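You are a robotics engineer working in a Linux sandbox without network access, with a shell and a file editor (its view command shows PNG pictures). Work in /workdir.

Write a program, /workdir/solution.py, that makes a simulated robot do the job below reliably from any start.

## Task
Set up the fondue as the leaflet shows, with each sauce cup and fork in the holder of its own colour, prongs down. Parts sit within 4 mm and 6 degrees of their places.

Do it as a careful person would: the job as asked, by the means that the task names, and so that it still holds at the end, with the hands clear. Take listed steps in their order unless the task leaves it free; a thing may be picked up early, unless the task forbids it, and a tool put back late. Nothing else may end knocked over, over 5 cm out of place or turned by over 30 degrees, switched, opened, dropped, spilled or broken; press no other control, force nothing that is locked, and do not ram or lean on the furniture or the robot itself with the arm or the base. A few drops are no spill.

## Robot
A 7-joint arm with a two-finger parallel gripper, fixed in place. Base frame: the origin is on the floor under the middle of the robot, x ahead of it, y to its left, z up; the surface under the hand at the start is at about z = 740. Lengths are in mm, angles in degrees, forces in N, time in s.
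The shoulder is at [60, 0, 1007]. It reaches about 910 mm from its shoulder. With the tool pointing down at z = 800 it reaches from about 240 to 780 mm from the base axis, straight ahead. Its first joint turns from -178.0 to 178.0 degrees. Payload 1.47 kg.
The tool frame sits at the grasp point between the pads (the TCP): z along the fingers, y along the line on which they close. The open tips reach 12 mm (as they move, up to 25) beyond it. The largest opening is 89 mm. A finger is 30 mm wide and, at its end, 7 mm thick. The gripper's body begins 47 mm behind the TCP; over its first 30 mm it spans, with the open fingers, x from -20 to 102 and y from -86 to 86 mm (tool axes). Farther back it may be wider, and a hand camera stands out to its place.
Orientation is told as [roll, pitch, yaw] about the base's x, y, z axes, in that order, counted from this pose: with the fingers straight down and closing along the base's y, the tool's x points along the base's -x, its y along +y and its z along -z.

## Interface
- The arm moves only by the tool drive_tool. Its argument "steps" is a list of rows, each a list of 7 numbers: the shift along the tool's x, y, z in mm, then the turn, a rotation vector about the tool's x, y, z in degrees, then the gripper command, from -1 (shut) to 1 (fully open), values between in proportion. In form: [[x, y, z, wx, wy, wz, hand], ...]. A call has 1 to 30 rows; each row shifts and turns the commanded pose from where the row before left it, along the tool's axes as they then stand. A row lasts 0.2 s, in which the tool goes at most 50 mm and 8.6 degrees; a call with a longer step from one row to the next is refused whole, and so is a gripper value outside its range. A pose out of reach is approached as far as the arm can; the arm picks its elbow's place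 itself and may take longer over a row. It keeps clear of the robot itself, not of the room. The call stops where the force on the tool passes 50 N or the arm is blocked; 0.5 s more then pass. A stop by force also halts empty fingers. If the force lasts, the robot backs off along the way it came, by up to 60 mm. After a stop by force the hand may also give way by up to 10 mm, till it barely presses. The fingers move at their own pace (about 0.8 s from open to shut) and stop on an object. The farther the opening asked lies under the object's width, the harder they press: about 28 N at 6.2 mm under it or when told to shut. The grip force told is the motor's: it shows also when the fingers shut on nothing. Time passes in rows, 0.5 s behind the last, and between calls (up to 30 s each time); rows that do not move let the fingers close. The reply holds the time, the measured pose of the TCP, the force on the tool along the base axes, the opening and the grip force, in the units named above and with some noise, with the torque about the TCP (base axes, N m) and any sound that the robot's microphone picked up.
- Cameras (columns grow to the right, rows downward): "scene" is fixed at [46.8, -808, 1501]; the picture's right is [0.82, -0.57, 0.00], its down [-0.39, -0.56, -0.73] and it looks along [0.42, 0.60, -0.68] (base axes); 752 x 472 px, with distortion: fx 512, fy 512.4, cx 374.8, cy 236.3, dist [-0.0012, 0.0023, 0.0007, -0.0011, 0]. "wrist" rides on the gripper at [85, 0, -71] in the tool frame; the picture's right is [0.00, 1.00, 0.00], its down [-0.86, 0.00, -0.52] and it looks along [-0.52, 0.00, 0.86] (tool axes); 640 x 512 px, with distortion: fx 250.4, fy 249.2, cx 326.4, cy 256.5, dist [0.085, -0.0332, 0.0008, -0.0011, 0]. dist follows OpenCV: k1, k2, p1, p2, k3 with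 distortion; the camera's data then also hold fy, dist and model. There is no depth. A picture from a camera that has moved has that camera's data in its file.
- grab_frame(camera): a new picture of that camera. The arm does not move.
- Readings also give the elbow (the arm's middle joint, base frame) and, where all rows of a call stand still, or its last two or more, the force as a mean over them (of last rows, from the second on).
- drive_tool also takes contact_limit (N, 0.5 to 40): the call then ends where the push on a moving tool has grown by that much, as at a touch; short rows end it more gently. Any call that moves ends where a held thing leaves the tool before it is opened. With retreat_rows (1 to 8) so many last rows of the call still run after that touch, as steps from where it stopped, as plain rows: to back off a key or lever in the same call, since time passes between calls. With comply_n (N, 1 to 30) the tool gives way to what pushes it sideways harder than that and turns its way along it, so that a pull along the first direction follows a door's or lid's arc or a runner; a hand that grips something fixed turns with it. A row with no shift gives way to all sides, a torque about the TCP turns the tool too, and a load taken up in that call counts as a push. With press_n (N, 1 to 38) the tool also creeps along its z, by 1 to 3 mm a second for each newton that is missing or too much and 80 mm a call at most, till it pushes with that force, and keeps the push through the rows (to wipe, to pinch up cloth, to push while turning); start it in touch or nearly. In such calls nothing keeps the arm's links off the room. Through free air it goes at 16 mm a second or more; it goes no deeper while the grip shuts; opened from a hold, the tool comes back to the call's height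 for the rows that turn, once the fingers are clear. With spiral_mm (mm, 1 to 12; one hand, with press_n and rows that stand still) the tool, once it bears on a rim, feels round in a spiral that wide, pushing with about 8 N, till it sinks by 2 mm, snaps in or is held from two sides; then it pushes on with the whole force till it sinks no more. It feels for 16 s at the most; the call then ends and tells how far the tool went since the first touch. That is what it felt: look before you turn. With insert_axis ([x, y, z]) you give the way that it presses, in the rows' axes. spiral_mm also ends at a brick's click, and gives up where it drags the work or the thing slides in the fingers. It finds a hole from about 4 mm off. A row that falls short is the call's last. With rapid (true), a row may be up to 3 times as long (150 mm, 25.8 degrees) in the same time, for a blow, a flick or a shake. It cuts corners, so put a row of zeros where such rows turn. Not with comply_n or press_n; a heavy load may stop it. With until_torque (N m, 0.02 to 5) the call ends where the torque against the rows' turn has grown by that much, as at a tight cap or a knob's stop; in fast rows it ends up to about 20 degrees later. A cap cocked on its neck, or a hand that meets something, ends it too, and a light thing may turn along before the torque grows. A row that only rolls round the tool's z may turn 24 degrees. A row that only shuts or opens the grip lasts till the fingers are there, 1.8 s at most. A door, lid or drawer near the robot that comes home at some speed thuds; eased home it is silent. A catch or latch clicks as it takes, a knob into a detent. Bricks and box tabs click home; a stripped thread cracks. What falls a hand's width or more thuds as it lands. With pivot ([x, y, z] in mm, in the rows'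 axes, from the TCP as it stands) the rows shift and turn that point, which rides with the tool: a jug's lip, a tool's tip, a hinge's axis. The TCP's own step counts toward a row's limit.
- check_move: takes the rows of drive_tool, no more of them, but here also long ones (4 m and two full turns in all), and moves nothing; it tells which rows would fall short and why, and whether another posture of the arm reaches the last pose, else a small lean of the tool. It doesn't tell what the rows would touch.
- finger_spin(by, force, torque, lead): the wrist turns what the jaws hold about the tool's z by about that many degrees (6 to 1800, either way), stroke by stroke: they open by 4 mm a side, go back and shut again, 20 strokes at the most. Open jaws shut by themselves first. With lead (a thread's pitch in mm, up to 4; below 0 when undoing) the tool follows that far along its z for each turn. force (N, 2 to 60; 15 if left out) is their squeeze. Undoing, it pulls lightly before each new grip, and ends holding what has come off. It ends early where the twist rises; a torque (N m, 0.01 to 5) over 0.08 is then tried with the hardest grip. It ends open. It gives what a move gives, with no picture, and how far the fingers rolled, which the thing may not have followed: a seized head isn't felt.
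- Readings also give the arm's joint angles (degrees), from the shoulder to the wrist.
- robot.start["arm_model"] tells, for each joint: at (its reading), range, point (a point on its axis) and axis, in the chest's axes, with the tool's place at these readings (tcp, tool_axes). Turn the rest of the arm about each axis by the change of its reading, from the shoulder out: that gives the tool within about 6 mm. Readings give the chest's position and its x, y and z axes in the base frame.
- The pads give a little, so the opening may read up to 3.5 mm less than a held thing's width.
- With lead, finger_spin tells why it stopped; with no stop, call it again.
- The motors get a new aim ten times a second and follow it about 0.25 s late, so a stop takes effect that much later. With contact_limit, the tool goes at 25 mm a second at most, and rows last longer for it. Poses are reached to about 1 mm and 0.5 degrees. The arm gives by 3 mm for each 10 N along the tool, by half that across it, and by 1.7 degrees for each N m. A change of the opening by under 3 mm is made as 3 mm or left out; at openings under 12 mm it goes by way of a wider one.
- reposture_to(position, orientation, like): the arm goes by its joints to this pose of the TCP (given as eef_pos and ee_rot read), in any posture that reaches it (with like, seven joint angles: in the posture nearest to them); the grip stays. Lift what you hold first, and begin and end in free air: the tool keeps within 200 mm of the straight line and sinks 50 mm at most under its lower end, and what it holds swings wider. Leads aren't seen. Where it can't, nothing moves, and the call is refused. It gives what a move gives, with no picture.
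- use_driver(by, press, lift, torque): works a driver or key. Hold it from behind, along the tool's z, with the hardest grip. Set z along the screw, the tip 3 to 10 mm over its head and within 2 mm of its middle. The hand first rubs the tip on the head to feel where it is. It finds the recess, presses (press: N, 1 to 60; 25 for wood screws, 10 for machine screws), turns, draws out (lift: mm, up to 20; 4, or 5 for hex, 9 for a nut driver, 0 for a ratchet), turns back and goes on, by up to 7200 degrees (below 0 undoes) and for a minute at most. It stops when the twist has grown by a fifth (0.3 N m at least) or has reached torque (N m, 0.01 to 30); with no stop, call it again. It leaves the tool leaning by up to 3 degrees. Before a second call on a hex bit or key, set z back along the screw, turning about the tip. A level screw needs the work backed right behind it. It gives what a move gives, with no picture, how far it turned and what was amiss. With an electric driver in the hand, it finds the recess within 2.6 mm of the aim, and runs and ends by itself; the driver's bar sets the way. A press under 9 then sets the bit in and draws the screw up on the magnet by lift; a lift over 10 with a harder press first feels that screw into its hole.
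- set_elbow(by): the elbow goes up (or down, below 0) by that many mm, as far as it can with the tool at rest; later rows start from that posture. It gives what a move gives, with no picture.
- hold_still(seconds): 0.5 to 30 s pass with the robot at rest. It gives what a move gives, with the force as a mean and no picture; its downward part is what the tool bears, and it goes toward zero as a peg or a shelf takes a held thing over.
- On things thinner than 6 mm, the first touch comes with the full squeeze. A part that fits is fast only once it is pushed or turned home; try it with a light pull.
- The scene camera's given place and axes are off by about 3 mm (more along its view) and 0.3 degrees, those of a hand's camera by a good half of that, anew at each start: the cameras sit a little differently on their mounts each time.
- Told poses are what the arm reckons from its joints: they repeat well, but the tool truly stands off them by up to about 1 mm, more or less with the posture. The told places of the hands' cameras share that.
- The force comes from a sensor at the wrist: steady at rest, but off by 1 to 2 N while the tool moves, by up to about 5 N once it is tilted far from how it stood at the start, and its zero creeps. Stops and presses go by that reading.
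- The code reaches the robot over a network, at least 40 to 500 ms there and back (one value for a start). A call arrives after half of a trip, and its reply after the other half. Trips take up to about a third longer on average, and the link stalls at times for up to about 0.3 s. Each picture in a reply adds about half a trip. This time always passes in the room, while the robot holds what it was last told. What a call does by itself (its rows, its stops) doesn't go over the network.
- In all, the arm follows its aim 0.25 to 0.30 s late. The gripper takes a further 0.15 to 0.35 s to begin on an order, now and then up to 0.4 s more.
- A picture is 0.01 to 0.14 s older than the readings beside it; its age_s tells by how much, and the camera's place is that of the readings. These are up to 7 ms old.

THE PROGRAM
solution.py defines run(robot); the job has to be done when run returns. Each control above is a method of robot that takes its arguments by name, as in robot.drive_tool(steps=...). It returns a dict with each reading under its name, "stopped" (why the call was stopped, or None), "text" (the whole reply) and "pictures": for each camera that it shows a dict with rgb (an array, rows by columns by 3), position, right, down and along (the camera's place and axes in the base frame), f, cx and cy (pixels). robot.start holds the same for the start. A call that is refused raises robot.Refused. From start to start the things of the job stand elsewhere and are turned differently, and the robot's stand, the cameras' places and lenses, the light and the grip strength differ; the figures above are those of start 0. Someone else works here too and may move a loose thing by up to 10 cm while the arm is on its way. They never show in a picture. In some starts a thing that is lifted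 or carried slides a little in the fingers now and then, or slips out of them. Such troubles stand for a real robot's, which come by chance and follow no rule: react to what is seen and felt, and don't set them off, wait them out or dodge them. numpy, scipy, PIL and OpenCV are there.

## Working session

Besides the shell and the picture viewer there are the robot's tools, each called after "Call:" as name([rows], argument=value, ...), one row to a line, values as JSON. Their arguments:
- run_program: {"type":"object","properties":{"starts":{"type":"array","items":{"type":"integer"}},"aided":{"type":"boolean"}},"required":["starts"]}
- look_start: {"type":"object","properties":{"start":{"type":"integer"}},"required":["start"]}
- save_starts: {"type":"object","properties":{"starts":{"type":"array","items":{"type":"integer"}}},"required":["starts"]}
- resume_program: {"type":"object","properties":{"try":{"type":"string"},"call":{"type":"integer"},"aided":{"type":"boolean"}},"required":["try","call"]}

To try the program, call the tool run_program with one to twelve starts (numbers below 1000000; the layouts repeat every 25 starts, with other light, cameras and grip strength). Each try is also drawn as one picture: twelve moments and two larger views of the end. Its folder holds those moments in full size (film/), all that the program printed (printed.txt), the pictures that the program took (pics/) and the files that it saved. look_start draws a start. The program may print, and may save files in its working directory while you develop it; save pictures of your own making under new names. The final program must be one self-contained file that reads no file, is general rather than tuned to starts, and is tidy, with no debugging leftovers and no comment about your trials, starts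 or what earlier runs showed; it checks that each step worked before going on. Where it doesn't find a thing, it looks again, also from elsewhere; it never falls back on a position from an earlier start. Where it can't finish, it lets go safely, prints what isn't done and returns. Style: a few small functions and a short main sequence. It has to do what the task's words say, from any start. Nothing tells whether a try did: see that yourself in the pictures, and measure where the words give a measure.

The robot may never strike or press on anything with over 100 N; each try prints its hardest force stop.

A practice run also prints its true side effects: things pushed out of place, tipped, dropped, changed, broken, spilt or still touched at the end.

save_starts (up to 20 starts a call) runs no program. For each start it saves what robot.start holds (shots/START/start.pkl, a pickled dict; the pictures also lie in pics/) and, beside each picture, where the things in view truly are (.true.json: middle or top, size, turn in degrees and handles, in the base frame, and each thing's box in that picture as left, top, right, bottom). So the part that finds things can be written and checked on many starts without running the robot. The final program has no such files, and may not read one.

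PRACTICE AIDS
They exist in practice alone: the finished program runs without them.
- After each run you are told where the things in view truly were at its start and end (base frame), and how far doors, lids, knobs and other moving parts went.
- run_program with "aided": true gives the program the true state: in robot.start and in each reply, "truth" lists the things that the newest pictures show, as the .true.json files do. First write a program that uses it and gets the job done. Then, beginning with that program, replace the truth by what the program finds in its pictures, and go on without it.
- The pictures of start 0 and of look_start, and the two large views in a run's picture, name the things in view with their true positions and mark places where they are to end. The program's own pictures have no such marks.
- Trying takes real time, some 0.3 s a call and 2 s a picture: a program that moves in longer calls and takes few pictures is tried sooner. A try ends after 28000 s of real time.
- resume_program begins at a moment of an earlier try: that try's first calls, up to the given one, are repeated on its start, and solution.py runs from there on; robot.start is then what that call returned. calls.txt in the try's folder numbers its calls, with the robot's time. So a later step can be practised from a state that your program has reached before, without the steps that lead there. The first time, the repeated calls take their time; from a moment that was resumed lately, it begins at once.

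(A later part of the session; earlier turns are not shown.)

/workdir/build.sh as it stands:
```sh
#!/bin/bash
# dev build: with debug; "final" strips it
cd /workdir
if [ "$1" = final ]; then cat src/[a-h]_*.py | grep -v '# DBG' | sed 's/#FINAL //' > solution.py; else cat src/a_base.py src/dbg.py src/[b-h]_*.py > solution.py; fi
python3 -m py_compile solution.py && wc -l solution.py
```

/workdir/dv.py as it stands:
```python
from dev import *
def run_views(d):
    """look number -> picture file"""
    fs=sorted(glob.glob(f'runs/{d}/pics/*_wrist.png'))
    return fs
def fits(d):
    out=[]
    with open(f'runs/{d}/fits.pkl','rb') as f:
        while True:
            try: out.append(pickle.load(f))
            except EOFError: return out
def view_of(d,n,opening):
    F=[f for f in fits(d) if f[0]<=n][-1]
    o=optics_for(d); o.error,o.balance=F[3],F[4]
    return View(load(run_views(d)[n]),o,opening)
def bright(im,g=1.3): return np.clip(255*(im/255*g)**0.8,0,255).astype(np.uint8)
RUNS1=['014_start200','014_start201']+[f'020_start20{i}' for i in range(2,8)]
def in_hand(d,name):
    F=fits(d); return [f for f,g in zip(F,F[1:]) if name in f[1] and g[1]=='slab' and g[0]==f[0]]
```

```bash
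cd /workdir && cat src/e_bench.py src/f_plan.py src/dbg.py
```

```text
# ---------------------------------------------------------------- the things on the table

CROSS_PLAY = (2.5, 0.5, 1.5, 0.1, 4, 0.1)  # of a rod that is held across


@dataclass(eq=False)
class Thing:
    name: str
    shape: Shape
    seat: np.ndarray = None  # where it belongs, in the slab's frame
    depth: float = 0  # it is in its seat when it stops less than this above it
    width: float = 0  # between the fingers
    grips: list = ()  # tool poses in its own frame, the best first
    rescue: list = ()  # more of them, for when it has fallen
    period: int = 15  # it is the same after a turn by this much
    play: tuple = (2.5, 0.7, 3.5, 1.5, 3, 1.5)  # how it may shift and turn in the fingers
    rest: np.ndarray = None  # how it is laid out, if not upright on the table
    mount: np.ndarray = None  # bulk of what it is laid out in
    tippy: bool = False  # it leans in its seat unless it is let go just right
    berth: np.ndarray = None  # its mount, where it was found
    pose: np.ndarray = None
    spare: float = 22  # how much wider than the thing the fingers open
    tried: tuple = ()  # tool poses by which it was to be taken

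    def middle(self):
        return put(self.pose, self.shape.middle())


def grips(width, low, pitches=(0, 20, 35, -20, 45, -35), sides=(0,), turns=(0,)):
    """Tool poses whose finger tips come down to the height low, about the axis or on a wall to its side."""
    poses = []
    for pitch, angle, side in product(pitches, turns, sides):
        slant = np.sin(np.radians(pitch))
        tips = turn(z=angle + 180 * (side < 0)) @ shift(-9 * (slant if side else np.sign(slant)), side, low + 15 * abs(slant))
        poses.append(tips @ turn(y=pitch) @ shift(z=finger_reach(width)) @ DOWN)
    return poses


def cross_grips(heights, pitches, depths):
    """Tool poses across a rod at the given heights, with the fingers' corners reaching past its axis by the depths."""
    return [shift(np.sign(pitch) * (15 * abs(np.cos(np.radians(pitch))) - depth), 0, height) @ turn(y=pitch)
            @ shift(z=finger_reach(12)) @ DOWN for height, depth, pitch in product(heights, depths, pitches)]


def fondue_parts():
    """The parts in the leaflet's order."""
    block = np.vstack([circle(16, radius) for radius in (20, 28, 35)])
    across = range(-24, 25, 6)
    rack = np.r_[lattice([7], across, [193, 199, 205]), lattice([4], across, [50, 55, 60]),
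                 lattice([-13.6], across, range(14, 207, 6))]
    leg_rescue = cross_grips((74, 55, 30), (60, 75, 45, 90, -60, -45, -90, 115, -115), (8, 4.5, 2.5))
    fork_rescue = cross_grips((157, 180, 200, 143), (75, 90, 60, 105, -75, -90), (11, 4.5, 2.5))
    return [
        Thing("burner cup", burner_shape(), shift(z=18), 2.6, 57.6, grips(58, 5.5)),
        Thing("fuel tin", tin_shape(), shift(z=22), 4, 43.5, grips(44, 17)),
        Thing("burner crown", crown_shape(), shift(z=40.5), 3.5, 53.6, grips(54, 3.5)),
        *(Thing(f"{colour} sauce cup", cup_shape(colour), shift(*at, 18), 3, 55.2, grips(55, 16))
          for colour, at in HOLDERS.items()),
        *(Thing("iron leg", leg_shape(), shift(*at, 18), 8, 12, grips(12, 64), leg_rescue, play=(0.7, 0.3, 3, 0.2, 0.3, 0.2),
                rest=shift(z=6), mount=block) for at in SOCKETS),
        Thing("pot ring", ring_shape(), shift(z=109.7), 3.5, 10.4, grips(10, 2.5, (0, 10, -10), (50, -50), (90, 70, 110)),
              grips(10, 2.5, (0, 25, -25, 40, -40), (50, -50), (90, 60, 120)), period=120),
        Thing("fondue pot", pot_shape(), shift(z=120) @ turn(z=90), 2.2, 6.7,
              grips(7, 44, (0, 15, -15, 30), (58.5, -58.5), (0, 25, -25, 45, -45)),
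              grips(7, 55, (0, 25, -25, 45, -45), (58.5, -58.5), (0, 30, -30, 60, -60, 90)), period=180),
        Thing("splash guard", guard_shape(), shift(z=188), 3, 55.2, grips(55, 20.5)),
        *(Thing(f"{colour} fondue fork", fork_shape(colour), shift(*at, 18), 8, 11.5, cross_grips([157], (75, 90), [11]),
                fork_rescue, play=CROSS_PLAY, rest=shift(z=22) @ turn(y=-90), mount=rack, tippy=True) for colour, at in TUBES.items())]


class Ground:
    """Height map of the table and of what stands on it."""

    def __init__(self, points):
        self.heights = {0: np.full((1100, 1100), TABLE, np.float32)}
        np.maximum.at(self.heights[0], self.cells(points), points[:, 2])

    @staticmethod
    def cells(points):
        return tuple(np.moveaxis(points[..., :2] / 2 + 550, -1, 0).astype(int).clip(0, 1099))

    def rise(self, points, margin):
        """How far the points have to go up to clear everything within the margin around them."""
        if margin not in self.heights:
            disc = cv2.getStructuringElement(cv2.MORPH_ELLIPSE, (margin + 1, margin + 1))
            self.heights[margin] = cv2.dilate(self.heights[0], disc)
        return (self.heights[margin][self.cells(points)] - points[..., 2]).max(-1)


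class Bench:
    """The robot, and what it knows of the table."""

    def __init__(self, robot):
        self.robot, self.arm = robot, Arm(robot)
        self.optics = Optics(robot.start, self.arm.pose)
        self.slab, self.parts = Thing("slab", slab_shape()), fondue_parts()
        self.others = [Thing("leaflet", leaflet_shape()), Thing("bowl", bowl_shape())]
        self.base = np.vstack([circle(1050, radius, self.arm.chain.points[0], 90) for radius in range(10, 110, 10)])
        self.held = self.grip = None

    def known(self, without=None):
        things = [self.slab, *self.others, *self.parts]
        return [thing for thing in things if thing.pose is not None and thing is not without]

    def bulk(self, without=None):
        return np.vstack([np.zeros((0, 3)), *(put(thing.pose, thing.shape.bulk) for thing in self.known(without))])

    def obstacles(self, without=None):
        points = [self.base, self.bulk(without), *(part.berth for part in self.parts if part.berth is not None)]
        if self.slab.pose is not None:
            points += [put(self.slab.pose, circle(SLAB_TOP, radius, count=150)) for radius in range(0, 144, 6)]
        return np.vstack(points)

    def ground(self, without=None):
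        return Ground(self.obstacles(without))

    def look(self):
        reply = self.robot.grab_frame(camera="wrist")
        TRUTH(reply)  # DBG
        return View(reply["pictures"]["wrist"], self.optics, self.arm.opening)


# ---------------------------------------------------------------- planning

CLEARANCE = 22
BALL = np.vstack([circle(55 * np.sin(angle), 55 * np.cos(angle), count=12) for angle in (-1.1, -0.4, 0.4, 1.1)])
BENDS = [(0, 0), *product((-150, -90, -40, 40, 90, 150), (0,)), *product((-70, 0, 70), (-60, 60))]
TIMINGS = ((0, 1), (0, 0.4), (0.3, 0.7), (0.65, 1))


def balls(middles):
    return (np.array(middles)[:, None] + BALL).reshape(-1, 3)


def hand_points(opening, spacing=9):
    half = np.vstack([lattice(*(np.linspace(a, b, int((b - a) / spacing) + 2) for a, b in box)) for box in hand_boxes(opening)])
    return np.r_[half, half * [1, -1, 1], balls(lattice([0], [0], [-190, -220, -250]))]


def forearm_clear(chain, ground, joints):
    tool, pivots, _ = chain.forward(joints)
    spine = np.r_[np.linspace(pivots[3], pivots[5], 14), np.linspace(pivots[5], put(tool, [0, 0, -250]), 4)]
    return ground.rise(balls(spine), 14) < 0


def turns(bench, ground, part, pose, grip):
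    """Yields a cost and a pose for each way to turn the part that leaves room and reach for this grip, roomy ones first."""
    chain, hand, options = bench.arm.chain, hand_points(part.width + part.spare), []
    for angle in range(0, 360, part.period):
        turned = pose @ turn(z=angle)
        tool = turned @ grip
        crowded = [ground.rise(put(tool, hand), margin) > 0 for margin in (4, 8, 14, 24)]
        if not crowded[0]:
            twist = abs(wrap(bearing(tool[:3, 1]) - bearing(tool[:3, 3]) + 90))
            folded = max(0, 300 - np.linalg.norm(put(tool, chain.wrist) - chain.points[0])) / 80
            options.append((np.dot(crowded, [0, 2, 1, 0.3]) + (twist / 150) ** 2 + (1 + tool[2, 2]) * 3 + folded, turned))
    for cost, turned in sorted(options, key=first):
        joints = chain.posture(turned @ grip)
        if joints is not None and forearm_clear(chain, ground, joints):
            for lift, more in ((250, 0), (170, 0.2), (130, 0.6), (70, 1.5)):
                if chain.solve(shift(z=lift) @ turned @ grip, joints) is not None:
                    yield cost + more, turned
                    break


def choose_grip(bench, part):
    """The untried grip that best suits both the part as it stands and its seat, or else the part alone."""
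    ground, best = bench.ground(without=part), (np.inf,)
    ranked = [*((min(0.4 * rank, 1.5), grip) for rank, grip in enumerate(part.grips)),
              *((6 + rank / 40, grip) for rank, grip in enumerate(part.rescue))]

    def best_turn(pose, grip, otherwise):
        options = ((cost, turned) for cost, turned in turns(bench, ground, part, pose, grip)
                   if not any(np.allclose(turned @ grip, tool, atol=[[0.15, 0.15, 0.15, 6]]) for tool in part.tried))
        return min(islice(options, 3), key=first, default=(otherwise, None))

    for (part.spare, tight), (cost, grip) in product(((22, 0), (10, 4)), ranked):
        taking, turned = best_turn(part.pose, grip, np.inf) if cost + tight < best[0] else (np.inf, None)
        if cost + tight + taking < best[0]:
            placing = best_turn(bench.slab.pose @ part.seat, grip, 20)[0]
            best = min(best, (cost + tight + taking + placing, turned, part.spare, grip), key=first)
    if best[0] == np.inf:
        raise Trouble(f"there is no room to grip the {part.name}")
    _, part.pose, part.spare, grip = best
    log("  plan", part.name, best[0], [i for i, g in enumerate([*part.grips, *part.rescue]) if g is grip] + [part.spare] * (part.spare < 22))  # DBG
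    part.tried += (part.pose @ grip,)
    return grip


def outfit(bench):
    """Points of the hand and of what it holds, in the tool's frame."""
    hand = hand_points(bench.arm.opening, 22)
    return hand if bench.held is None else np.r_[hand, put(inv(bench.grip), bench.held.shape.bulk[::2])]


def above(bench, ground, tool):
    """The tool pose, raised till the hand and its load are clear of everything."""
    return shift(z=max(0, ground.rise(put(tool, outfit(bench)), 16) + CLEARANCE)) @ tool


def polar_form(pose):
    """Radius and azimuth of a tool pose, its heading from that azimuth, its roll and its pitch."""
    heading, roll, pitch = Rotation.from_matrix(pose[:3, :3] @ DOWN[:3, :3]).as_euler("ZXY", degrees=True)
    azimuth = bearing(pose[:3, 3])
    return np.array([np.hypot(*pose[:2, 3]), azimuth, (heading - azimuth) % 360, roll, pitch])


def curves(start, goal, step):
    """Yields ways of the tool from start to goal at height zero: bent to either side, and turning early, late or all along."""
    begin, change = polar_form(start), polar_form(goal) - polar_form(start)
    across, time = unit(np.cross([0, 0, 1], (goal - start)[:3, 3]))[:2], np.linspace(0, 1, 400)
    timings = [TIMINGS if abs(angle) > 20 else TIMINGS[:1] for angle in change[[2, 4]]]
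    for (bow, wave), turning, tipping in product(BENDS, *timings):
        shares = [np.interp(time, timing, (0, 1)) for timing in ((0, 1), (0, 1), turning, tipping, tipping)]
        radius, azimuth, heading, roll, pitch = begin[:, None] + change[:, None] * shares
        places = np.c_[polar(radius, azimuth)] + np.outer(bow * np.sin(np.pi * time) + wave * np.sin(2 * np.pi * time), across)
        angles = np.c_[azimuth + heading, roll, pitch]
        effort = np.r_[0, np.cumsum(np.linalg.norm(np.diff(np.c_[places / step, angles / 6], axis=0), axis=1))]
        rows = np.r_[np.searchsorted(effort, np.linspace(0, effort[-1], int(effort[-1]) + 2)[:-1]), -1]
        poses = np.tile(np.eye(4), (len(rows), 1, 1))
        poses[:, :2, 3] = places[rows]
        poses[:, :3, :3] = Rotation.from_euler("ZXY", angles[rows], degrees=True).as_matrix() @ DOWN[:3, :3]
        yield poses


def reaches(arm, ground, poses):
    """Whether the arm can follow the poses smoothly, with its forearm clear."""
    joints = arm.joints
    for pose in poses:
        before, joints = joints, arm.chain.solve(pose, joints)
        if joints is None or abs(joints - before).max() > 25 or not forearm_clear(arm.chain, ground, joints):
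            return False
    log("  predict", joints.round())  # DBG
    return True


def route(bench, ground, tool):
    """Poses that take the hand to just above the tool pose, or None. A load is kept low and away from the table's edge."""
    start, goal, points, ways = bench.arm.aim, above(bench, ground, tool), outfit(bench), []
    step = 30 if bench.held is None else 20
    for poses in curves(start, goal, step):
        heights, rows = ground.rise(put(poses, points), 16) + CLEARANCE, np.arange(len(poses))
        if bench.held is None:
            ramps = [end[2, 3] + np.linalg.norm(poses[:, :2, 3] - end[:2, 3], axis=1) for end in (start, goal)]
            heights = np.max([heights, np.linspace(start[2, 3], goal[2, 3], len(poses)), np.min(ramps, 0).clip(0, TABLE + 130)], 0)
        poses[:, 2, 3] = (heights - step * np.maximum(abs(rows - rows[:, None]) - 1, 0)).max(1)
        risky = bench.held is not None and put(inv(bench.slab.pose), poses[:, :3, 3])[:, 0] < -140
        ways.append((np.sum((poses[:, 2, 3] - TABLE) / 30 + 8 * risky), poses))
    for _, poses in sorted(ways, key=first)[:60]:
        way = [*between(start, poses[0], 0.7 * step), *poses, *between(poses[-1], goal, 0.7 * step)]
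        if reaches(bench.arm, ground, [*way, *between(goal, tool)]):
            log("  route", len(way), "top", poses[:, 2, 3].max(), goal[:3, 3], polar_form(goal))  # DBG
            return way
    return None


def unwind(bench):
    """Brings the arm into its easy posture, high over the table."""
    arm = bench.arm
    log("NOTE unwind", arm.joints)  # DBG
    arm.lift(max(0, 1100 - arm.aim[2, 3]))
    arm.swing(turn(z=bearing(arm.aim[:3, 3])) @ shift(450, 0, 1130) @ turn(z=180) @ DOWN)


def travel(bench, *tools):
    """Takes the hand to just above the first of the tool poses to which there is a free way; gives its index."""
    ground = bench.ground(without=bench.held)
    bench.arm.raise_elbow()
    twisted = int(bench.held is None and abs(bench.arm.joints[2]) > 80)
    for unwound in (False, True)[twisted:]:
        if unwound:
            rise_clear(bench)
            unwind(bench)
        for index, tool in enumerate(tools):
            way = route(bench, ground, tool)
            if way is not None:
                if not bench.arm.follow(way):
                    raise Trouble("the arm was stopped on its way")
                return index
    raise Trouble("there is no free way for the arm")


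def rise_clear(bench):
    bench.arm.lift(above(bench, bench.ground(without=bench.held), bench.arm.aim)[2, 3] - bench.arm.aim[2, 3])
np.set_printoptions(precision=1, suppress=True, linewidth=200)
_LOG = open("log.txt", "w")
_TRUTH = []
_N = [0]
_LAST = {}
_CUR = ["-", "-"]
def log(*a):
    if a[0] == "PART": _CUR[:] = a[1], _CUR[0]
    print(*[round(float(x), 2) if isinstance(x, (float, np.floating)) else x for x in a], file=_LOG, flush=True)
def SOUND(reply):
    _LAST["time"] = reply["time_s"]
    if _LAST["time"] > LIMIT: raise SystemExit("too long")
    return " ".join(l for l in reply.get("text", "").split("\n") if "sound" in l.lower() or "thud" in l)[:80]
def TRUTH(reply):
    _N[0] += 1
    _TRUTH[:] = reply.get("truth", [])
    log("  look", _N[0])
    if _CUR[0].endswith(("fork", "guard")): log("  stand", _LAST["time"], *[(t["name"][:3], *t["centre"][:2], t["tilt"]) for t in _TRUTH if t["name"] in ("fondue pot", "splash guard") or "fork" in t["name"] and t["centre"][2] > 850])
    for t in _TRUTH:
        if "leg" in t["name"]: continue
        old = _LAST.get(t["name"])
        if old is not None and np.linalg.norm(np.subtract(old, t["centre"])) > 2.5 and _CUR[0] not in t["name"] and _CUR[1] not in t["name"]: log("NOTE moved", t["name"], old, t["centre"])
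        _LAST[t["name"]] = t["centre"]
def _true(thing, c):
    T = [t for t in _TRUTH if thing.name in t["name"]]
    return min(T, key=lambda t: np.linalg.norm(c - t["centre"])) if T else None
def _centre(thing, pose):
    h = {"slab": 88, "burner cup": 17.6, "fuel tin": 32.5, "burner crown": 17, "iron leg": 105, "pot ring": 16, "fondue pot": 74, "splash guard": 32}.get(thing.name, 220 if "fork" in thing.name else 36)
    return put(pose, [0, 0, h / 2])
def _off(thing, pose):
    c = _centre(thing, pose); t = _true(thing, c)
    if t is None: return None, None
    e = np.array(t["centre"], float)
    if "ring" in thing.name: e[:2] -= polar(10.5, t["yaw"] + 90)
    return c - e, t
def ERR(thing, pose):
    d, t = _off(thing, pose)
    return "" if t is None else f"err {d} tilt {lean(pose):.1f}/{t['tilt']}"
def SEATERR(bench, part):
    d, t = _off(part, bench.slab.pose @ part.seat)
    return "" if t is None else f"{-d} tilt {t['tilt']} yaw {wrap(t['yaw'] - bearing(bench.slab.pose[:3, 0])):.0f}"
def DRAW(view, thing, pose):
    import pickle
    with open("fits.pkl", "ab") as f:
        pickle.dump((_N[0], thing.name, pose, view.optics.error, view.optics.balance, view.told), f)
def FINISH(bench):
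    if not _TRUTH: return
    bench.arm.wait(20); seen = []
    for station in ((10, 200, 370, 270, 80), (-40, 0, 440, 180, 18)):
        look_from(bench, bench.slab.pose, *station); seen += _TRUTH
    _TRUTH[:] = seen
    for part in bench.parts: log("END", part.name, SEATERR(bench, part))
LIMIT = 1400
```

```bash
cd /workdir && cat src/g_job.py
```

```text
# ---------------------------------------------------------------- finding things

PLAIN, SURE, LIKELY = 0.33, 0.24, 0.08  # scores of a sighting
# Camera stations: place in the slab's frame, heading and tilt of the hand.
OVER_SLAB = [(10, 70, 270, 270, 15), (70, 0, 270, 180, 15), (10, -70, 270, 90, 15)]
OVER_TABLE = [(40, 200, 370, 110, 15), (80, 330, 370, 200, 15), (20, -260, 370, 250, 15), (70, -350, 370, 170, 15)]
OVER_RIM = [(0, 480, 400, 250, 10), (180, 280, 400, 190, 30), (-40, 100, 420, 100, 10), (-40, -100, 420, 260, 10),
            (180, -280, 400, 170, 30), (0, -480, 400, 110, 10)]


def look_from(bench, frame, x, y, z, heading, tilt):
    """A view from a station given in a frame, or from as near to it as the arm gets."""
    tool = frame @ shift(x, y, z) @ turn(z=heading) @ turn(y=tilt) @ DOWN @ shift(*-bench.optics.place[:3, 3])
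    inward = np.sign(500 - np.hypot(*tool[:2, 3])) * np.array(polar(1, bearing(tool[:3, 3])))
    tools = (shift(*inward * distance) @ tool for distance in range(0, 400, 25))
    with suppress(Trouble):
        travel(bench, *islice((tool for tool in tools if bench.arm.chain.posture(tool) is not None), 5))
    return bench.look()


def look_around(bench, point, height=290):
    """Views of a point from the robot's side and from both flanks."""
    frame = shift(*point[:2], min(point[2], TABLE + 120) + height) @ turn(z=bearing(point))
    return [look_from(bench, frame, *station) for station in ((-20, 80, 0, 250, 15), (30, 0, 0, 180, 18), (-20, -80, 0, 110, 15))]


def locate(bench, thing, views, middle, reach, fallen=False):
    """The best pose and its score for the thing as it is laid out, or also as it may have fallen."""
    shape, rest = thing.shape, shift(z=TABLE) @ (np.eye(4) if thing.rest is None else thing.rest)
    taken = np.array([[0, 0, 0], *(other.middle() for other in bench.known(without=thing))])
    for view in views:
        view.hide(bench.bulk(without=thing), -6)
    found = [(1.15, *best_of(shape, views, search_level(shape, views, rest, middle, reach), FLAT, taken))]
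    if fallen:
        found += [(1, *best_of(shape, views, search_fallen(shape, views, middle, reach), FREE, taken))]
        found += [(1.15, *settle(shape, views, thing.pose, FREE / 3))] if thing.pose is not None else []
    pose, score = max(((pose, favour * score) for favour, pose, score in found), key=last)
    log("  spot", thing.name, len(views), reach, [round(float(f[0] * f[2]), 2) for f in found], ERR(thing, pose))  # DBG
    DRAW(views[-1], thing, pose)  # DBG
    return pose @ turn(z=bearing(pose[2, :2])) if thing.period == 15 and lean(pose) > 5 else pose, score


def spot(bench, thing, views, middle, reach):
    """Searches the views for the thing as it is laid out; tells whether it was found."""
    pose, score = locate(bench, thing, views, middle, reach)
    if score > SURE:
        thing.pose, thing.berth = pose, None if thing.mount is None else put(pose, thing.mount)
    return score > SURE


def find(bench, part):
    """Looks for the part around where it was, then all over the table. A doubtful sighting gets a closer look."""
    bench.arm.set_opening(89)
    middle = bench.slab.middle() if part.pose is None else part.middle()
    views, found = look_around(bench, middle), []
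    for stations, reach in (([], 170), (OVER_TABLE, 800), (OVER_RIM, 800)):
        views += [look_from(bench, bench.slab.pose, *station) for station in stations]
        pose, score = locate(bench, part, views, middle, reach, fallen=True)
        if stations or score < PLAIN:
            near = put(pose, part.shape.middle())
            pose, score = locate(bench, part, look_around(bench, near, 250), near, 80, fallen=True)
        found.append((pose, score))
        if score > SURE:
            break
    pose, score = max(found, key=last)
    if score < 2 * LIKELY:
        raise Trouble(f"the {part.name} is nowhere to be seen")
    part.pose = pose


def find_slab(bench):
    """Finds the slab; gives the views used."""
    scene = bench.robot.start["pictures"]["scene"]
    middle = np.array(scene["position"]) + np.array(scene["along"]) * (TABLE - scene["position"][2]) / scene["along"][2]
    views = []
    for aside in (0, 25, -25):
        views.append(look_from(bench, shift(z=TABLE) @ turn(z=bearing(middle) + aside), 560, 0, 400, 180, 18))
        if spot(bench, bench.slab, views, middle, 500):
            return views
    raise Trouble("the slab is nowhere to be seen")


def balance_colours(bench, views):
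    """Takes the camera's colour cast from the grey stone of the slab."""
    bare = put(bench.slab.pose, np.r_[circle(SLAB_TOP, 88, count=60), circle(SLAB_TOP, 46, count=30)])
    stone = np.median(np.vstack([view.image[view.cells(view.pixels(bare)[0])] for view in views]), 0)
    bench.optics.balance = stone.mean() / stone


def survey(bench):
    """Finds everything on the table, and how the camera truly sits on the hand."""
    slab, (leaflet, bowl) = bench.slab, bench.others
    unwind(bench)
    views = find_slab(bench)
    balance_colours(bench, views[-1:])
    views += [look_from(bench, slab.pose, *station) for station in OVER_TABLE]
    if not spot(bench, leaflet, views, slab.pose[:3, 3], 600):
        views += [look_from(bench, slab.pose, *station) for station in OVER_RIM]
        spot(bench, leaflet, views, slab.pose[:3, 3], 600)
    close = [views[0]] + [look_from(bench, slab.pose, *station) for station in OVER_SLAB]
    views += close[1:]
    close[0].free = close[0].hand
    slab.pose = fit(slab.shape, close, slab.pose, (*FLAT, 1.5, 1.5, 2.5, 0.2, 0.2, 0.2), reaches=(6, 4, 3, 2, 2, 1.5))[0]
    log("SLAB", ERR(slab, slab.pose), bench.optics.error[:3, 3], rotvec(bench.optics.error))  # DBG
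    balance_colours(bench, close[1:])
    for stations in ([], [], OVER_RIM, []):
        missing = [part for part in bench.parts if part.pose is None]
        views += [look_from(bench, slab.pose, *station) for station in stations if missing]
        for thing in sorted(missing, key=lambda part: -len(part.shape.bulk)) + [bowl] * (bowl.pose is None):
            spot(bench, thing, views, slab.pose[:3, 3], 750)
    for part in bench.parts:
        if part.pose is None:
            find(bench, part)


def refit(bench, thing, view, spread, frame=None):
    """The thing's pose near the noted one in a view, or None if it does not show there."""
    view.hide(bench.bulk(without=thing))
    pose, score = settle(thing.shape, [view], thing.pose, np.array(spread), frame)
    if thing is not bench.held:
        pose, score = or_double(thing.shape, [view], np.array(spread), pose, score)
    log("  refit", thing.name, score, "moved", (pose - thing.pose)[:3, 3], rotvec(pose @ inv(thing.pose)), ERR(thing, pose))  # DBG
    DRAW(view, thing, pose)  # DBG
    return pose if score > LIKELY else None


# ---------------------------------------------------------------- the steps

FEELING = [(0, 0), *((1.7, angle) for angle in (0, 180, 60, 240, 120, 300)),
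           *((3.4, angle) for angle in (0, 180, 45, 225, 135, 315, 90, 270)), (5.5, 0), (5.5, 180)]


def approach(bench, part):
    """Brings the open hand over the part, as last seen from there; gives the grip."""
    for _ in range(5):
        grip = choose_grip(bench, part)
        planned = part.pose
        bench.arm.set_opening(part.width + part.spare)
        travel(bench, planned @ grip)
        pose = refit(bench, part, bench.look(), (3, 3, 0.7, 0, 0, 3 if part.period > 15 or lean(planned) > 20 else 0))
        if pose is None:
            find(bench, part)
            continue
        part.pose = pose
        if gap(planned @ grip, pose @ grip) < 6:
            return grip
    raise Trouble(f"the {part.name} does not stay in sight")


def lower(arm, tool, beyond=0):
    """Goes level to above the tool pose, then down to it or beyond till a touch; gives the height left above it."""
    arm.slide(shift(z=arm.aim[2, 3] - tool[2, 3]) @ tool)
    arm.slide(shift(z=-beyond) @ tool, 3 if beyond else 5, contact_limit=4 if beyond else 5)
    return arm.pose[2, 3] - tool[2, 3]


def pick(bench, part):
    arm = bench.arm
    grip = approach(bench, part)
    if lower(arm, part.pose @ grip) > 3:
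        raise Trouble(f"the fingers met something beside the {part.name}")
    arm.set_opening(0)
    bench.held, bench.grip = part, inv(part.pose) @ arm.pose
    check_hold(bench)


def holding(bench):
    return bench.held is not None and abs(bench.arm.opening - bench.held.width) < 3


def check_hold(bench):
    if not holding(bench):
        raise Trouble(f"the {bench.held.name} is not in the fingers")


def measure(bench):
    """Sees how the held part lies in the fingers; gives the small shift with which the slab shows from here."""
    part, view = bench.held, bench.look()
    part.pose = view.tool @ inv(bench.grip)
    play = CROSS_PLAY if abs(bench.grip[2, 2]) < 0.6 else part.play
    for _ in range(3):
        before, pose = part.pose, refit(bench, part, view, play, view.tool @ shift(z=12))
        part.pose = before if pose is None else pose
        if gap(before, part.pose) < 4:
            break
    bench.grip = inv(part.pose) @ view.tool
    pose = refit(bench, bench.slab, view, (1.2, 1.2, 0.5, 0, 0, 0.3))
    return np.eye(4) if pose is None else pose @ inv(bench.slab.pose)


def insert(bench, part):
    """Carries the held part to its seat and feels it in."""
    arm, ground = bench.arm, bench.ground(without=part)
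    seats = [seat for _, seat in sorted(turns(bench, ground, part, bench.slab.pose @ part.seat, bench.grip), key=first)[:6]]
    if not seats:
        raise Trouble(f"the {part.name} has to be laid down and taken anew")
    seat = seats[travel(bench, *(seat @ bench.grip for seat in seats))]
    for count, (distance, angle) in enumerate(FEELING):
        check_hold(bench)
        if count % 4 < 2:
            drift = measure(bench)
        tool = drift @ seat @ bench.grip
        height = lower(arm, shift(*polar(distance, angle + bearing(tool[:3, 1]) + 90)) @ tool, part.depth + 3)
        log("  feel", part.name, count, bool(arm.stopped), height)  # DBG
        check_hold(bench)
        if not arm.stopped:
            rise_clear(bench)
        elif height < part.depth + 0.4 * count:
            return
        else:
            arm.lift(7)
    raise Trouble(f"the {part.name} does not go into its seat")


def sway(bench, fork, foot, room):
    """Opens the fingers by the room; gives how far the fork's top then tips along them and towards one of them."""
    bench.arm.set_opening(fork.width + room)
    bench.arm.wait(1.5)
    fork.pose = foot
    pose = refit(bench, fork, bench.look(), (0.3, 0.3, 0.3, 1.2, 2, 0), foot)
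    log("  sway", *((0, 0) if pose is None else put(inv(foot) @ pose, [0, 0, 200])[:2]), room)  # DBG
    return (0, 0) if pose is None else put(inv(foot) @ pose, [0, 0, 200])[:2]


def balance(bench, fork):
    """Lets the fork go between barely open fingers, and takes and rights it again as long as it tips."""
    arm = bench.arm
    foot = arm.aim @ inv(bench.grip)
    for _ in range(15):
        along, aside = sway(bench, fork, foot, 5.5)
        if abs(along) < 4.5 and abs(aside) < 2.4:
            along, aside = sway(bench, fork, foot, 18)
            if np.hypot(along, aside) < 5:
                return
        arm.slide(foot @ turn(y=np.degrees(along / 200)) @ bench.grip, 3)
        arm.set_opening(0)
        check_hold(bench)
        foot = foot @ turn(0.15 * np.sign(aside) * (abs(along) < 4.5), -0.25 * np.sign(along) * (abs(along) > 2))
        arm.slide(foot @ bench.grip, 3)


def release(bench):
    """Opens the fingers and takes the hand up, clear of everything."""
    arm, part = bench.arm, bench.held
    part.pose, bench.held = arm.pose @ inv(bench.grip), None
    arm.set_opening(part.width + part.spare - 4)
    rise_clear(bench)


def at_seat(bench, part):
    """Whether the part's noted pose is in its seat. Rods have some play in theirs."""
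    error = inv(bench.slab.pose @ part.seat) @ part.pose
    aside = np.hypot(*put(error, [0, 0, min(part.shape.middle()[2], 50)])[:2])
    spin = wrap(bearing(error[:3, 0]), part.period) * (part.period > 15)
    return (aside < 2.4 + part.depth / 2.5 and abs(error[2, 3]) < max(part.depth, 2.8)
            and lean(error) < 2.5 + part.depth / 2 and abs(spin) < 4.5)


def confirm(bench, part):
    """Whether the part shows in its seat from where the hand is."""
    pose = refit(bench, part, bench.look(), (1.2, 1.2, 1, 1.5, 1.5, 1))
    part.pose = part.pose if pose is None else pose
    log("  confirm", part.name, (inv(bench.slab.pose @ part.seat) @ part.pose)[:3, 3], lean(part.pose), "TRUE", SEATERR(bench, part))  # DBG
    log("NOTE doubt", part.name) if pose is None or not at_seat(bench, part) else 0  # DBG
    return pose is not None and at_seat(bench, part)


def set_aside(bench):
    """Takes the held part down onto a free piece of the table: upright, or lying if it is held across."""
    part, crowd = bench.held, bench.obstacles(without=bench.held)[:, :2]
    spots = put(bench.slab.pose, lattice(range(-90, 91, 30), range(-420, 421, 30), [0]))
    spots = sorted(spots, key=lambda at: gap(shift(*at), bench.arm.aim) / 20 - min(np.hypot(*(crowd - at[:2]).T).min(), 150))
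    rest = turn(z=-bearing(-bench.grip[:3, 2]))
    if part.rest is not None and abs(bench.grip[2, 2]) < 0.75:
        rest = shift(z=6) @ turn(y=-90) @ shift(*-part.shape.middle()) @ rest
    tools = [shift(*at) @ turn(z=bearing(at) + angle) @ rest @ bench.grip for at in spots[:3] for angle in (0, 180, 90, 270)]
    tools = [tool for tool in tools if bench.arm.chain.posture(tool) is not None]
    lower(bench.arm, tools[travel(bench, *tools)], 8)


def let_go(bench):
    """Sets down what is still in the fingers, and takes the hand up."""
    try:
        if holding(bench):
            set_aside(bench)
    except (Trouble, bench.robot.Refused):
        if holding(bench):
            bench.arm.slide(shift(z=TABLE - bench.arm.aim[2, 3]) @ bench.arm.aim, 4, contact_limit=4)
    if bench.held is not None:
        release(bench)
    rise_clear(bench)


def install(bench, part):
    """Puts one part into its seat, starting over where something goes wrong; tells whether it is there."""
    for attempt in range(10):
        log("PART", part.name)  # DBG
        try:
            if attempt:
                let_go(bench)
                find(bench, part)
                if at_seat(bench, part):
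                    return True
            pick(bench, part)
            insert(bench, part)
            if part.tippy:
                balance(bench, part)
            release(bench)
            if confirm(bench, part):
                return True
        except (Trouble, bench.robot.Refused) as trouble:
            print(f"{part.name}: {trouble}") if "stopped on its way" not in str(trouble) else 0  # DBG
            #FINAL print(f"{part.name}: {trouble}")
            log("TROUBLE", trouble)  # DBG
    return False


def run(robot):
    bench = Bench(robot)
    left = list(bench.parts)
    try:
        survey(bench)
        while left and install(bench, left[0]):
            left.pop(0)
    except (Trouble, robot.Refused) as trouble:
        print(f"Stopped: {trouble}")
    let_go(bench)
    bench.arm.lift(80)
    FINISH(bench)  # DBG
    print("Not done: " + ", ".join(part.name for part in left) if left else "The fondue is set up.")
```

```bash
cd /workdir && cp -r src src_v3a && ./build.sh && cat summ.py drops.py off.py | head -120
```

```text
1313 solution.py
import sys,glob,re
# short account of the unusual lines in the logs of a run number
for d in sorted(glob.glob(f'runs/{sys.argv[1]}_*')):
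    L=open(d+'/log.txt').read().split('\n'); print('==',d); part=''
    for i,l in enumerate(L):
        if l.startswith('PART'): part=l[5:]
        s=None
        if re.match('TROUBLE|DROP|LOST|  REFUSED|NOTE',l): s=l
        elif l.startswith('  feel') and not re.search(r' 0 True',l): s=l
        elif l.startswith('  spot') and part: s=l
        elif l.startswith('   read') and ('left the' in l or 'thud' in l or 'sound' in l.lower()): s=l
        elif l.startswith('  refit') and part:
            m=re.search(r'moved \[(.*?)\] \[(.*?)\]( err \[(.*?)\])?',l); f=lambda t:max(abs(float(x)) for x in t.split())
            if (m.group(4) and f(m.group(4))>2.9) or (f(m.group(1))>2.5 and 'fork' not in l): s=l
        elif l.startswith('END') and '[' in l:
            m=re.search(r'\[(.*?)\]',l)
            if max(abs(float(x)) for x in m.group(1).split())>(7.5 if 'fork' in l else 2.5): s=l
        if s: print(i,part[:12],'|',re.sub(' +',' ',s)[:170])
import sys,glob,re
for d in sorted(glob.glob(f'runs/{sys.argv[1]}_*')):
    print('==',d); out=''; prev=None
    for l in open(d+'/log.txt').read().split('\n'):
        l=re.sub(' +',' ',l).strip(); s=None
        if l.startswith('DROP'): m=re.match(r'DROP (.*?) (\d+) (\d+) \[(.*)\]',l); s=f'\n{m[1][:14]} {m[2]}/{m[3]} z{float(m[4].split()[2]):.0f}:'
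        elif l.startswith('spot') and out: m=re.match(r'spot .*? (\d+) (\d+) (\[.*?\])( err (\[.*\]) tilt (.*))?',l); s=f' S{m[1]}{m[3]}'.replace(', ','/').replace('0.','.')+(f' e{max(abs(float(x)) for x in m[5][1:-1].split()):.0f} t{m[6]}' if m[4] else '')
        elif l.startswith('plan') and out: s=' p'+''.join(l.split()[-2:])
        elif l.startswith('TROUBLE') and 'on its way' not in l: s=' !'+' '.join(l.split()[-9:])[:22]
        elif l.startswith('feel') and out: s=f' f{float(l.split()[-1]):.0f}'
        elif l.startswith('confirm') and out: s=' C'
        elif l.startswith(('LOST','NOTE doubt','NOTE st','NOTE unw')) and out: s=' '+l[:10]
        if s and (s not in out.split('\n')[-1] or s.startswith((' f',' C','\n'))) : out+=s
    print(out)
# an offline Bench as it stood in a run
from dv import *
import dev
def bench_at(d,seated,joints):
    n=int(d.split('start')[1])
    class R: start=pickle.load(open(f'shots/{n%25}/start.pkl','rb'))
    b=Bench(R); F=fits(d); f0={}
    for f in F: f0.setdefault(f[1],[]).append(f[2])
    s=np.median(f0['slab'][1:],0); b.slab.pose=shift(*s[:2,3],740)@turn(z=bearing(s[:3,0]))
    for t in b.others: t.pose=f0[t.name][0]
    for i,p in enumerate(b.parts):
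        p.pose=f0[p.name].pop(0)
        if p.mount is not None: p.berth=put(p.pose,p.mount)
        if i<seated: p.pose=b.slab.pose@p.seat
    b.arm.joints=np.array(joints,float); b.arm.aim=b.arm.pose=b.arm.chain.forward(b.arm.joints)[0]; b.arm.opening=33
    return b
```

Call:
run_program(starts=[407,421,423,416,420], aided=true)

```text
start 407: the program ran to its end; ended at 838 s after 385 calls; force stops 0; side effects: none; picture: runs/042_start407/film.png
truly, at the start (base frame, mm): soapstone fondue slab middle [484.0, -137.0, 784.0], turned -95.0 degrees; burner cup middle [569.0, 196.0, 749.0], turned 97.0 degrees; fuel tin middle [561.0, 68.0, 756.0], turned -24.0 degrees; burner crown middle [677.0, 231.0, 748.0], turned 75.0 degrees; iron leg middle [677.0, -350.0, 798.0], turned -99.0 degrees; iron leg middle [669.0, -399.0, 798.0], turned -99.0 degrees; iron leg middle [661.0, -448.0, 798.0], turned -99.0 degrees; pot ring middle [380.0, 349.0, 748.0], turned 127.0 degrees; fondue pot middle [395.0, 119.0, 777.0], turned -9.0 degrees; splash guard middle [682.0, 364.0, 756.0], turned -103.0 degrees; green sauce cup middle [367.0, -345.0, 758.0], turned -74.0 degrees; red sauce cup middle [357.0, -425.0, 758.0], turned -92.0 degrees; blue sauce cup middle [351.0, -514.0, 758.0], turned -179.0 degrees; yellow sauce cup middle [374.0, -655.0, 758.0], turned 88.0 degrees; blue fondue fork middle [435.0, -465.0, 762.0], turned 0.0 degrees; yellow fondue fork middle [477.0, -465.0, 762.0], turned 0.0 degrees
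truly, at the end (base frame, mm): soapstone fondue slab middle [484.0, -137.0, 784.0], turned -95.0 degrees; burner cup middle [485.0, -137.0, 767.0], turned 69.0 degrees; burner crown middle [485.0, -137.0, 789.0], turned 20.0 degrees; iron leg middle [446.0, -190.0, 811.0], turned -92.0 degrees; pot ring middle [478.0, -145.0, 858.0], turned 145.0 degrees; fondue pot middle [484.0, -138.0, 897.0], turned -96.0 degrees; splash guard middle [484.0, -138.0, 945.0], turned -149.0 degrees; green sauce cup middle [557.0, -222.0, 776.0], turned -20.0 degrees; red sauce cup middle [413.0, -52.0, 776.0], turned 26.0 degrees; blue sauce cup middle [570.0, -66.0, 776.0], turned -140.0 degrees; yellow sauce cup middle [400.0, -209.0, 776.0], turned 117.0 degrees; blue fondue fork middle [609.0, -114.0, 868.0], turned -81.0 degrees; yellow fondue fork middle [453.0, -255.0, 868.0], turned 89.0 degrees; red fondue fork middle [472.0, -11.0, 868.0], turned -53.0 degrees; green fondue fork middle [603.0, -179.0, 868.0], turned 71.0 degrees
The fondue is set up.

start 421: the program ran to its end; ended at 854 s after 411 calls; force stops 0; side effects: none; picture: runs/042_start421/film.png
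truly, at the start (base frame, mm): soapstone fondue slab middle [481.0, -140.0, 784.0], turned -89.0 degrees; burner cup middle [625.0, 73.0, 749.0], turned -72.0 degrees; fuel tin middle [574.0, 222.0, 756.0], turned -165.0 degrees; burner crown middle [534.0, 106.0, 748.0], turned -48.0 degrees; iron leg middle [634.0, -338.0, 798.0], turned -74.0 degrees; iron leg middle [648.0, -386.0, 798.0], turned -74.0 degrees; iron leg middle [661.0, -434.0, 798.0], turned -74.0 degrees; pot ring middle [398.0, 257.0, 748.0], turned 179.0 degrees; fondue pot middle [392.0, 111.0, 777.0], turned -1.0 degrees; splash guard middle [747.0, 293.0, 756.0], turned 66.0 degrees; green sauce cup middle [360.0, -345.0, 758.0], turned -85.0 degrees; red sauce cup middle [335.0, -429.0, 758.0], turned 142.0 degrees; blue sauce cup middle [355.0, -518.0, 758.0], turned -80.0 degrees; yellow sauce cup middle [341.0, -668.0, 758.0], turned -50.0 degrees; blue fondue fork middle [426.0, -471.0, 762.0], turned -1.0 degrees; yellow fondue fork middle [468.0, -471.0, 762.0], turned -1.0 degrees
truly, at the end (base frame, mm): soapstone fondue slab middle [481.0, -140.0, 784.0], turned -89.0 degrees; burner cup middle [481.0, -140.0, 767.0], turned -72.0 degrees; burner crown middle [482.0, -140.0, 789.0], turned -67.0 degrees; iron leg middle [448.0, -85.0, 811.0], turned -38.0 degrees; iron leg middle [450.0, -197.0, 810.0], turned -66.0 degrees; pot ring middle [476.0, -149.0, 857.0], turned 151.0 degrees; fondue pot middle [482.0, -141.0, 896.0], turned -89.0 degrees; splash guard middle [482.0, -141.0, 944.0], turned 36.0 degrees; green sauce cup middle [561.0, -216.0, 776.0], turned -23.0 degrees; red sauce cup middle [401.0, -64.0, 776.0], turned -88.0 degrees; blue sauce cup middle [558.0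, -59.0, 776.0], turned -48.0 degrees; yellow sauce cup middle [405.0, -220.0, 776.0], turned -19.0 degrees; blue fondue fork middle [602.0, -105.0, 868.0], turned -71.0 degrees; yellow fondue fork middle [461.0, -265.0, 868.0], turned 77.0 degrees; red fondue fork middle [457.0, -20.0, 868.0], turned -41.0 degrees; green fondue fork middle [603.0, -170.0, 868.0], turned 63.0 degrees
The fondue is set up.

start 423: the program ran to its end; ended at 806 s after 296 calls; force stops 0; side effects: none; picture: runs/042_start423/film.png
truly, at the start (base frame, mm): soapstone fondue slab middle [439.0, -84.0, 784.0], turned -89.0 degrees; burner cup middle [715.0, 191.0, 749.0], turned 87.0 degrees; fuel tin middle [614.0, 149.0, 756.0], turned -26.0 degrees; burner crown middle [647.0, 46.0, 748.0], turned -121.0 degrees; iron leg middle [642.0, -293.0, 798.0], turned -82.0 degrees; iron leg middle [649.0, -343.0, 798.0], turned -82.0 degrees; iron leg middle [656.0, -392.0, 798.0], turned -82.0 degrees; pot ring middle [406.0, 411.0, 748.0], turned -85.0 degrees; fondue pot middle [415.0, 182.0, 777.0], turned 88.0 degrees; splash guard middle [700.0, 331.0, 756.0], turned -43.0 degrees; green sauce cup middle [386.0, -282.0, 758.0], turned -84.0 degrees; red sauce cup middle [386.0, -461.0, 758.0], turned 92.0 degrees; blue sauce cup middle [308.0, -458.0, 758.0], turned 102.0 degrees; yellow sauce cup middle [574.0, -609.0, 758.0], turned -4.0 degrees; blue fondue fork middle [457.0, -375.0, 762.0], turned 0.0 degrees; yellow fondue fork middle [499.0, -375.0, 762.0], turned 0.0 degrees
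truly, at the end (base frame, mm): soapstone fondue slab middle [439.0, -84.0, 784.0], turned -89.0 degrees; burner cup middle [439.0, -84.0, 767.0], turned 79.0 degrees; fuel tin middle [439.0, -85.0, 778.0], turned -48.0 degrees; burner crown middle [439.0, -84.0, 789.0], turned -136.0 degrees; iron leg middle [504.0, -83.0, 810.0], turned -34.0 degrees; iron leg middle [405.0, -29.0, 810.0], turned -19.0 degrees; iron leg middle [417.0, -116.0, 764.0], turned -133.0 degrees; pot ring middle [406.0, 411.0, 748.0], turned -85.0 degrees; fondue pot middle [415.0, 182.0, 777.0], turned 88.0 degrees; splash guard middle [700.0, 331.0, 756.0], turned -43.0 degrees; green sauce cup middle [519.0, -161.0, 776.0], turned -11.0 degrees; red sauce cup middle [359.0, -7.0, 776.0], turned 121.0 degrees; blue sauce cup middle [516.0, -5.0, 776.0], turned 107.0 degrees; yellow sauce cup middle [362.0, -165.0, 776.0], turned 51.0 degrees; blue fondue fork middle [454.0, -376.0, 762.0], turned 2.0 degrees; yellow fondue fork middle [496.0, -375.0, 762.0], turned 2.0 degrees
iron leg: the iron leg is not in the fingers
iron leg: there is no room to grip the iron leg
iron leg: there is no room to grip the iron leg
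iron leg: there is no room to grip the iron leg
iron leg: there is no room to grip the iron leg
iron leg: there is no room to grip the iron leg
iron leg: there is no room to grip the iron leg
iron leg: there is no room to grip the iron leg
iron leg: there is no room to grip the iron leg
iron leg: there is no room to grip the iron leg
Not done: iron leg, pot ring, fondue pot, splash guard, blue fondue fork, yellow fondue fork, red fondue fork, green fondue fork

start 416: the program ran to its end; ended at 999 s after 437 calls; force stops 0; side effects: none; picture: runs/042_start416/film.png
truly, at the start (base frame, mm): soapstone fondue slab middle [489.0, -68.0, 784.0], turned -89.0 degrees; burner cup middle [698.0, 271.0, 749.0], turned 180.0 degrees; fuel tin middle [675.0, 174.0, 756.0], turned -75.0 degrees; burner crown middle [599.0, 195.0, 748.0], turned -99.0 degrees; iron leg middle [671.0, -284.0, 798.0], turned -98.0 degrees; iron leg middle [664.0, -334.0, 798.0], turned -98.0 degrees; iron leg middle [657.0, -383.0, 798.0], turned -98.0 degrees; pot ring middle [415.0, 420.0, 748.0], turned 3.0 degrees; fondue pot middle [405.0, 182.0, 777.0], turned 2.0 degrees; splash guard middle [613.0, 419.0, 756.0], turned -24.0 degrees; green sauce cup middle [318.0, -289.0, 758.0], turned -13.0 degrees; red sauce cup middle [337.0, -412.0, 758.0], turned -61.0 degrees; blue sauce cup middle [491.0, -565.0, 758.0], turned -60.0 degrees; yellow sauce cup middle [347.0, -553.0, 758.0], turned 26.0 degrees; blue fondue fork middle [423.0, -349.0, 762.0], turned -1.0 degrees; yellow fondue fork middle [465.0, -350.0, 762.0], turned -1.0 degrees
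truly, at the end (base frame, mm): soapstone fondue slab middle [489.0, -68.0, 784.0], turned -89.0 degrees; burner cup middle [490.0, -68.0, 767.0], turned 165.0 degrees; fuel tin middle [490.0, -68.0, 778.0], turned -104.0 degrees; burner crown middle [490.0, -67.0, 789.0], turned -168.0 degrees; iron leg middle [554.0, -66.0, 811.0], turned -25.0 degrees; iron leg middle [457.0, -125.0, 811.0], turned -90.0 degrees; pot ring middle [484.0, -59.0, 858.0], turned 31.0 degrees; fondue pot middle [488.0, -69.0, 897.0], turned -89.0 degrees; splash guard middle [488.0, -69.0, 945.0], turned -74.0 degrees; green sauce cup middle [569.0, -145.0, 776.0], turned 46.0 degrees; red sauce cup middle [410.0, 9.0, 776.0], turned -11.0 degrees; blue sauce cup middle [566.0, 12.0, 776.0], turned -20.0 degrees; yellow sauce cup middle [412.0, -148.0, 776.0], turned 68.0 degrees; blue fondue fork middle [609.0, -33.0, 868.0], turned -78.0 degrees; yellow fondue fork middle [470.0, -190.0, 868.0], turned 77.0 degrees; red fondue fork middle [465.0, 57.0, 868.0], turned -29.0 degrees
The fondue is set up.

start 420: the program ran to its end; ended at 811 s after 370 calls; force stops 0; side effects: none; picture: runs/042_start420/film.png
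truly, at the start (base frame, mm): soapstone fondue slab middle [494.0, 62.0, 784.0], turned -91.0 degrees; burner cup middle [624.0, 263.0, 749.0], turned -73.0 degrees; fuel tin middle [594.0, 381.0, 756.0], turned -178.0 degrees; burner crown middle [534.0, 294.0, 748.0], turned 138.0 degrees; iron leg middle [639.0, -167.0, 798.0], turned -80.0 degrees; iron leg middle [648.0, -216.0, 798.0], turned -80.0 degrees; iron leg middle [656.0, -265.0, 798.0], turned -80.0 degrees; pot ring middle [462.0, 519.0, 748.0], turned 49.0 degrees; fondue pot middle [384.0, 328.0, 777.0], turned 8.0 degrees; splash guard middle [722.0, 501.0, 756.0], turned -133.0 degrees; green sauce cup middle [329.0, -180.0, 758.0], turned -72.0 degrees; red sauce cup middle [328.0, -279.0, 758.0], turned 54.0 degrees; blue sauce cup middle [367.0, -489.0, 758.0], turned -118.0 degrees; yellow sauce cup middle [488.0, -441.0, 758.0], turned 180.0 degrees; blue fondue fork middle [447.0, -230.0, 762.0], turned -6.0 degrees; yellow fondue fork middle [489.0, -235.0, 762.0], turned -6.0 degrees
truly, at the end (base frame, mm): soapstone fondue slab middle [494.0, 62.0, 784.0], turned -91.0 degrees; burner cup middle [495.0, 61.0, 767.0], turned -91.0 degrees; burner crown middle [494.0, 61.0, 789.0], turned 80.0 degrees; iron leg middle [460.0, 6.0, 811.0], turned -64.0 degrees; pot ring middle [489.0, 71.0, 858.0], turned 29.0 degrees; fondue pot middle [493.0, 62.0, 897.0], turned 89.0 degrees; splash guard middle [493.0, 62.0, 945.0], turned -153.0 degrees; green sauce cup middle [572.0, -18.0, 776.0], turned -35.0 degrees; red sauce cup middle [417.0, 141.0, 776.0], turned 99.0 degrees; blue sauce cup middle [575.0, 138.0, 776.0], turned -78.0 degrees; yellow sauce cup middle [415.0, -16.0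, 776.0], turned -144.0 degrees; blue fondue fork middle [618.0, 89.0, 868.0], turned -76.0 degrees; yellow fondue fork middle [473.0, -59.0, 868.0], turned 75.0 degrees; red fondue fork middle [475.0, 185.0, 868.0], turned -33.0 degrees; green fondue fork middle [616.0, 28.0, 868.0], turned 75.0 degrees
The fondue is set up.
```

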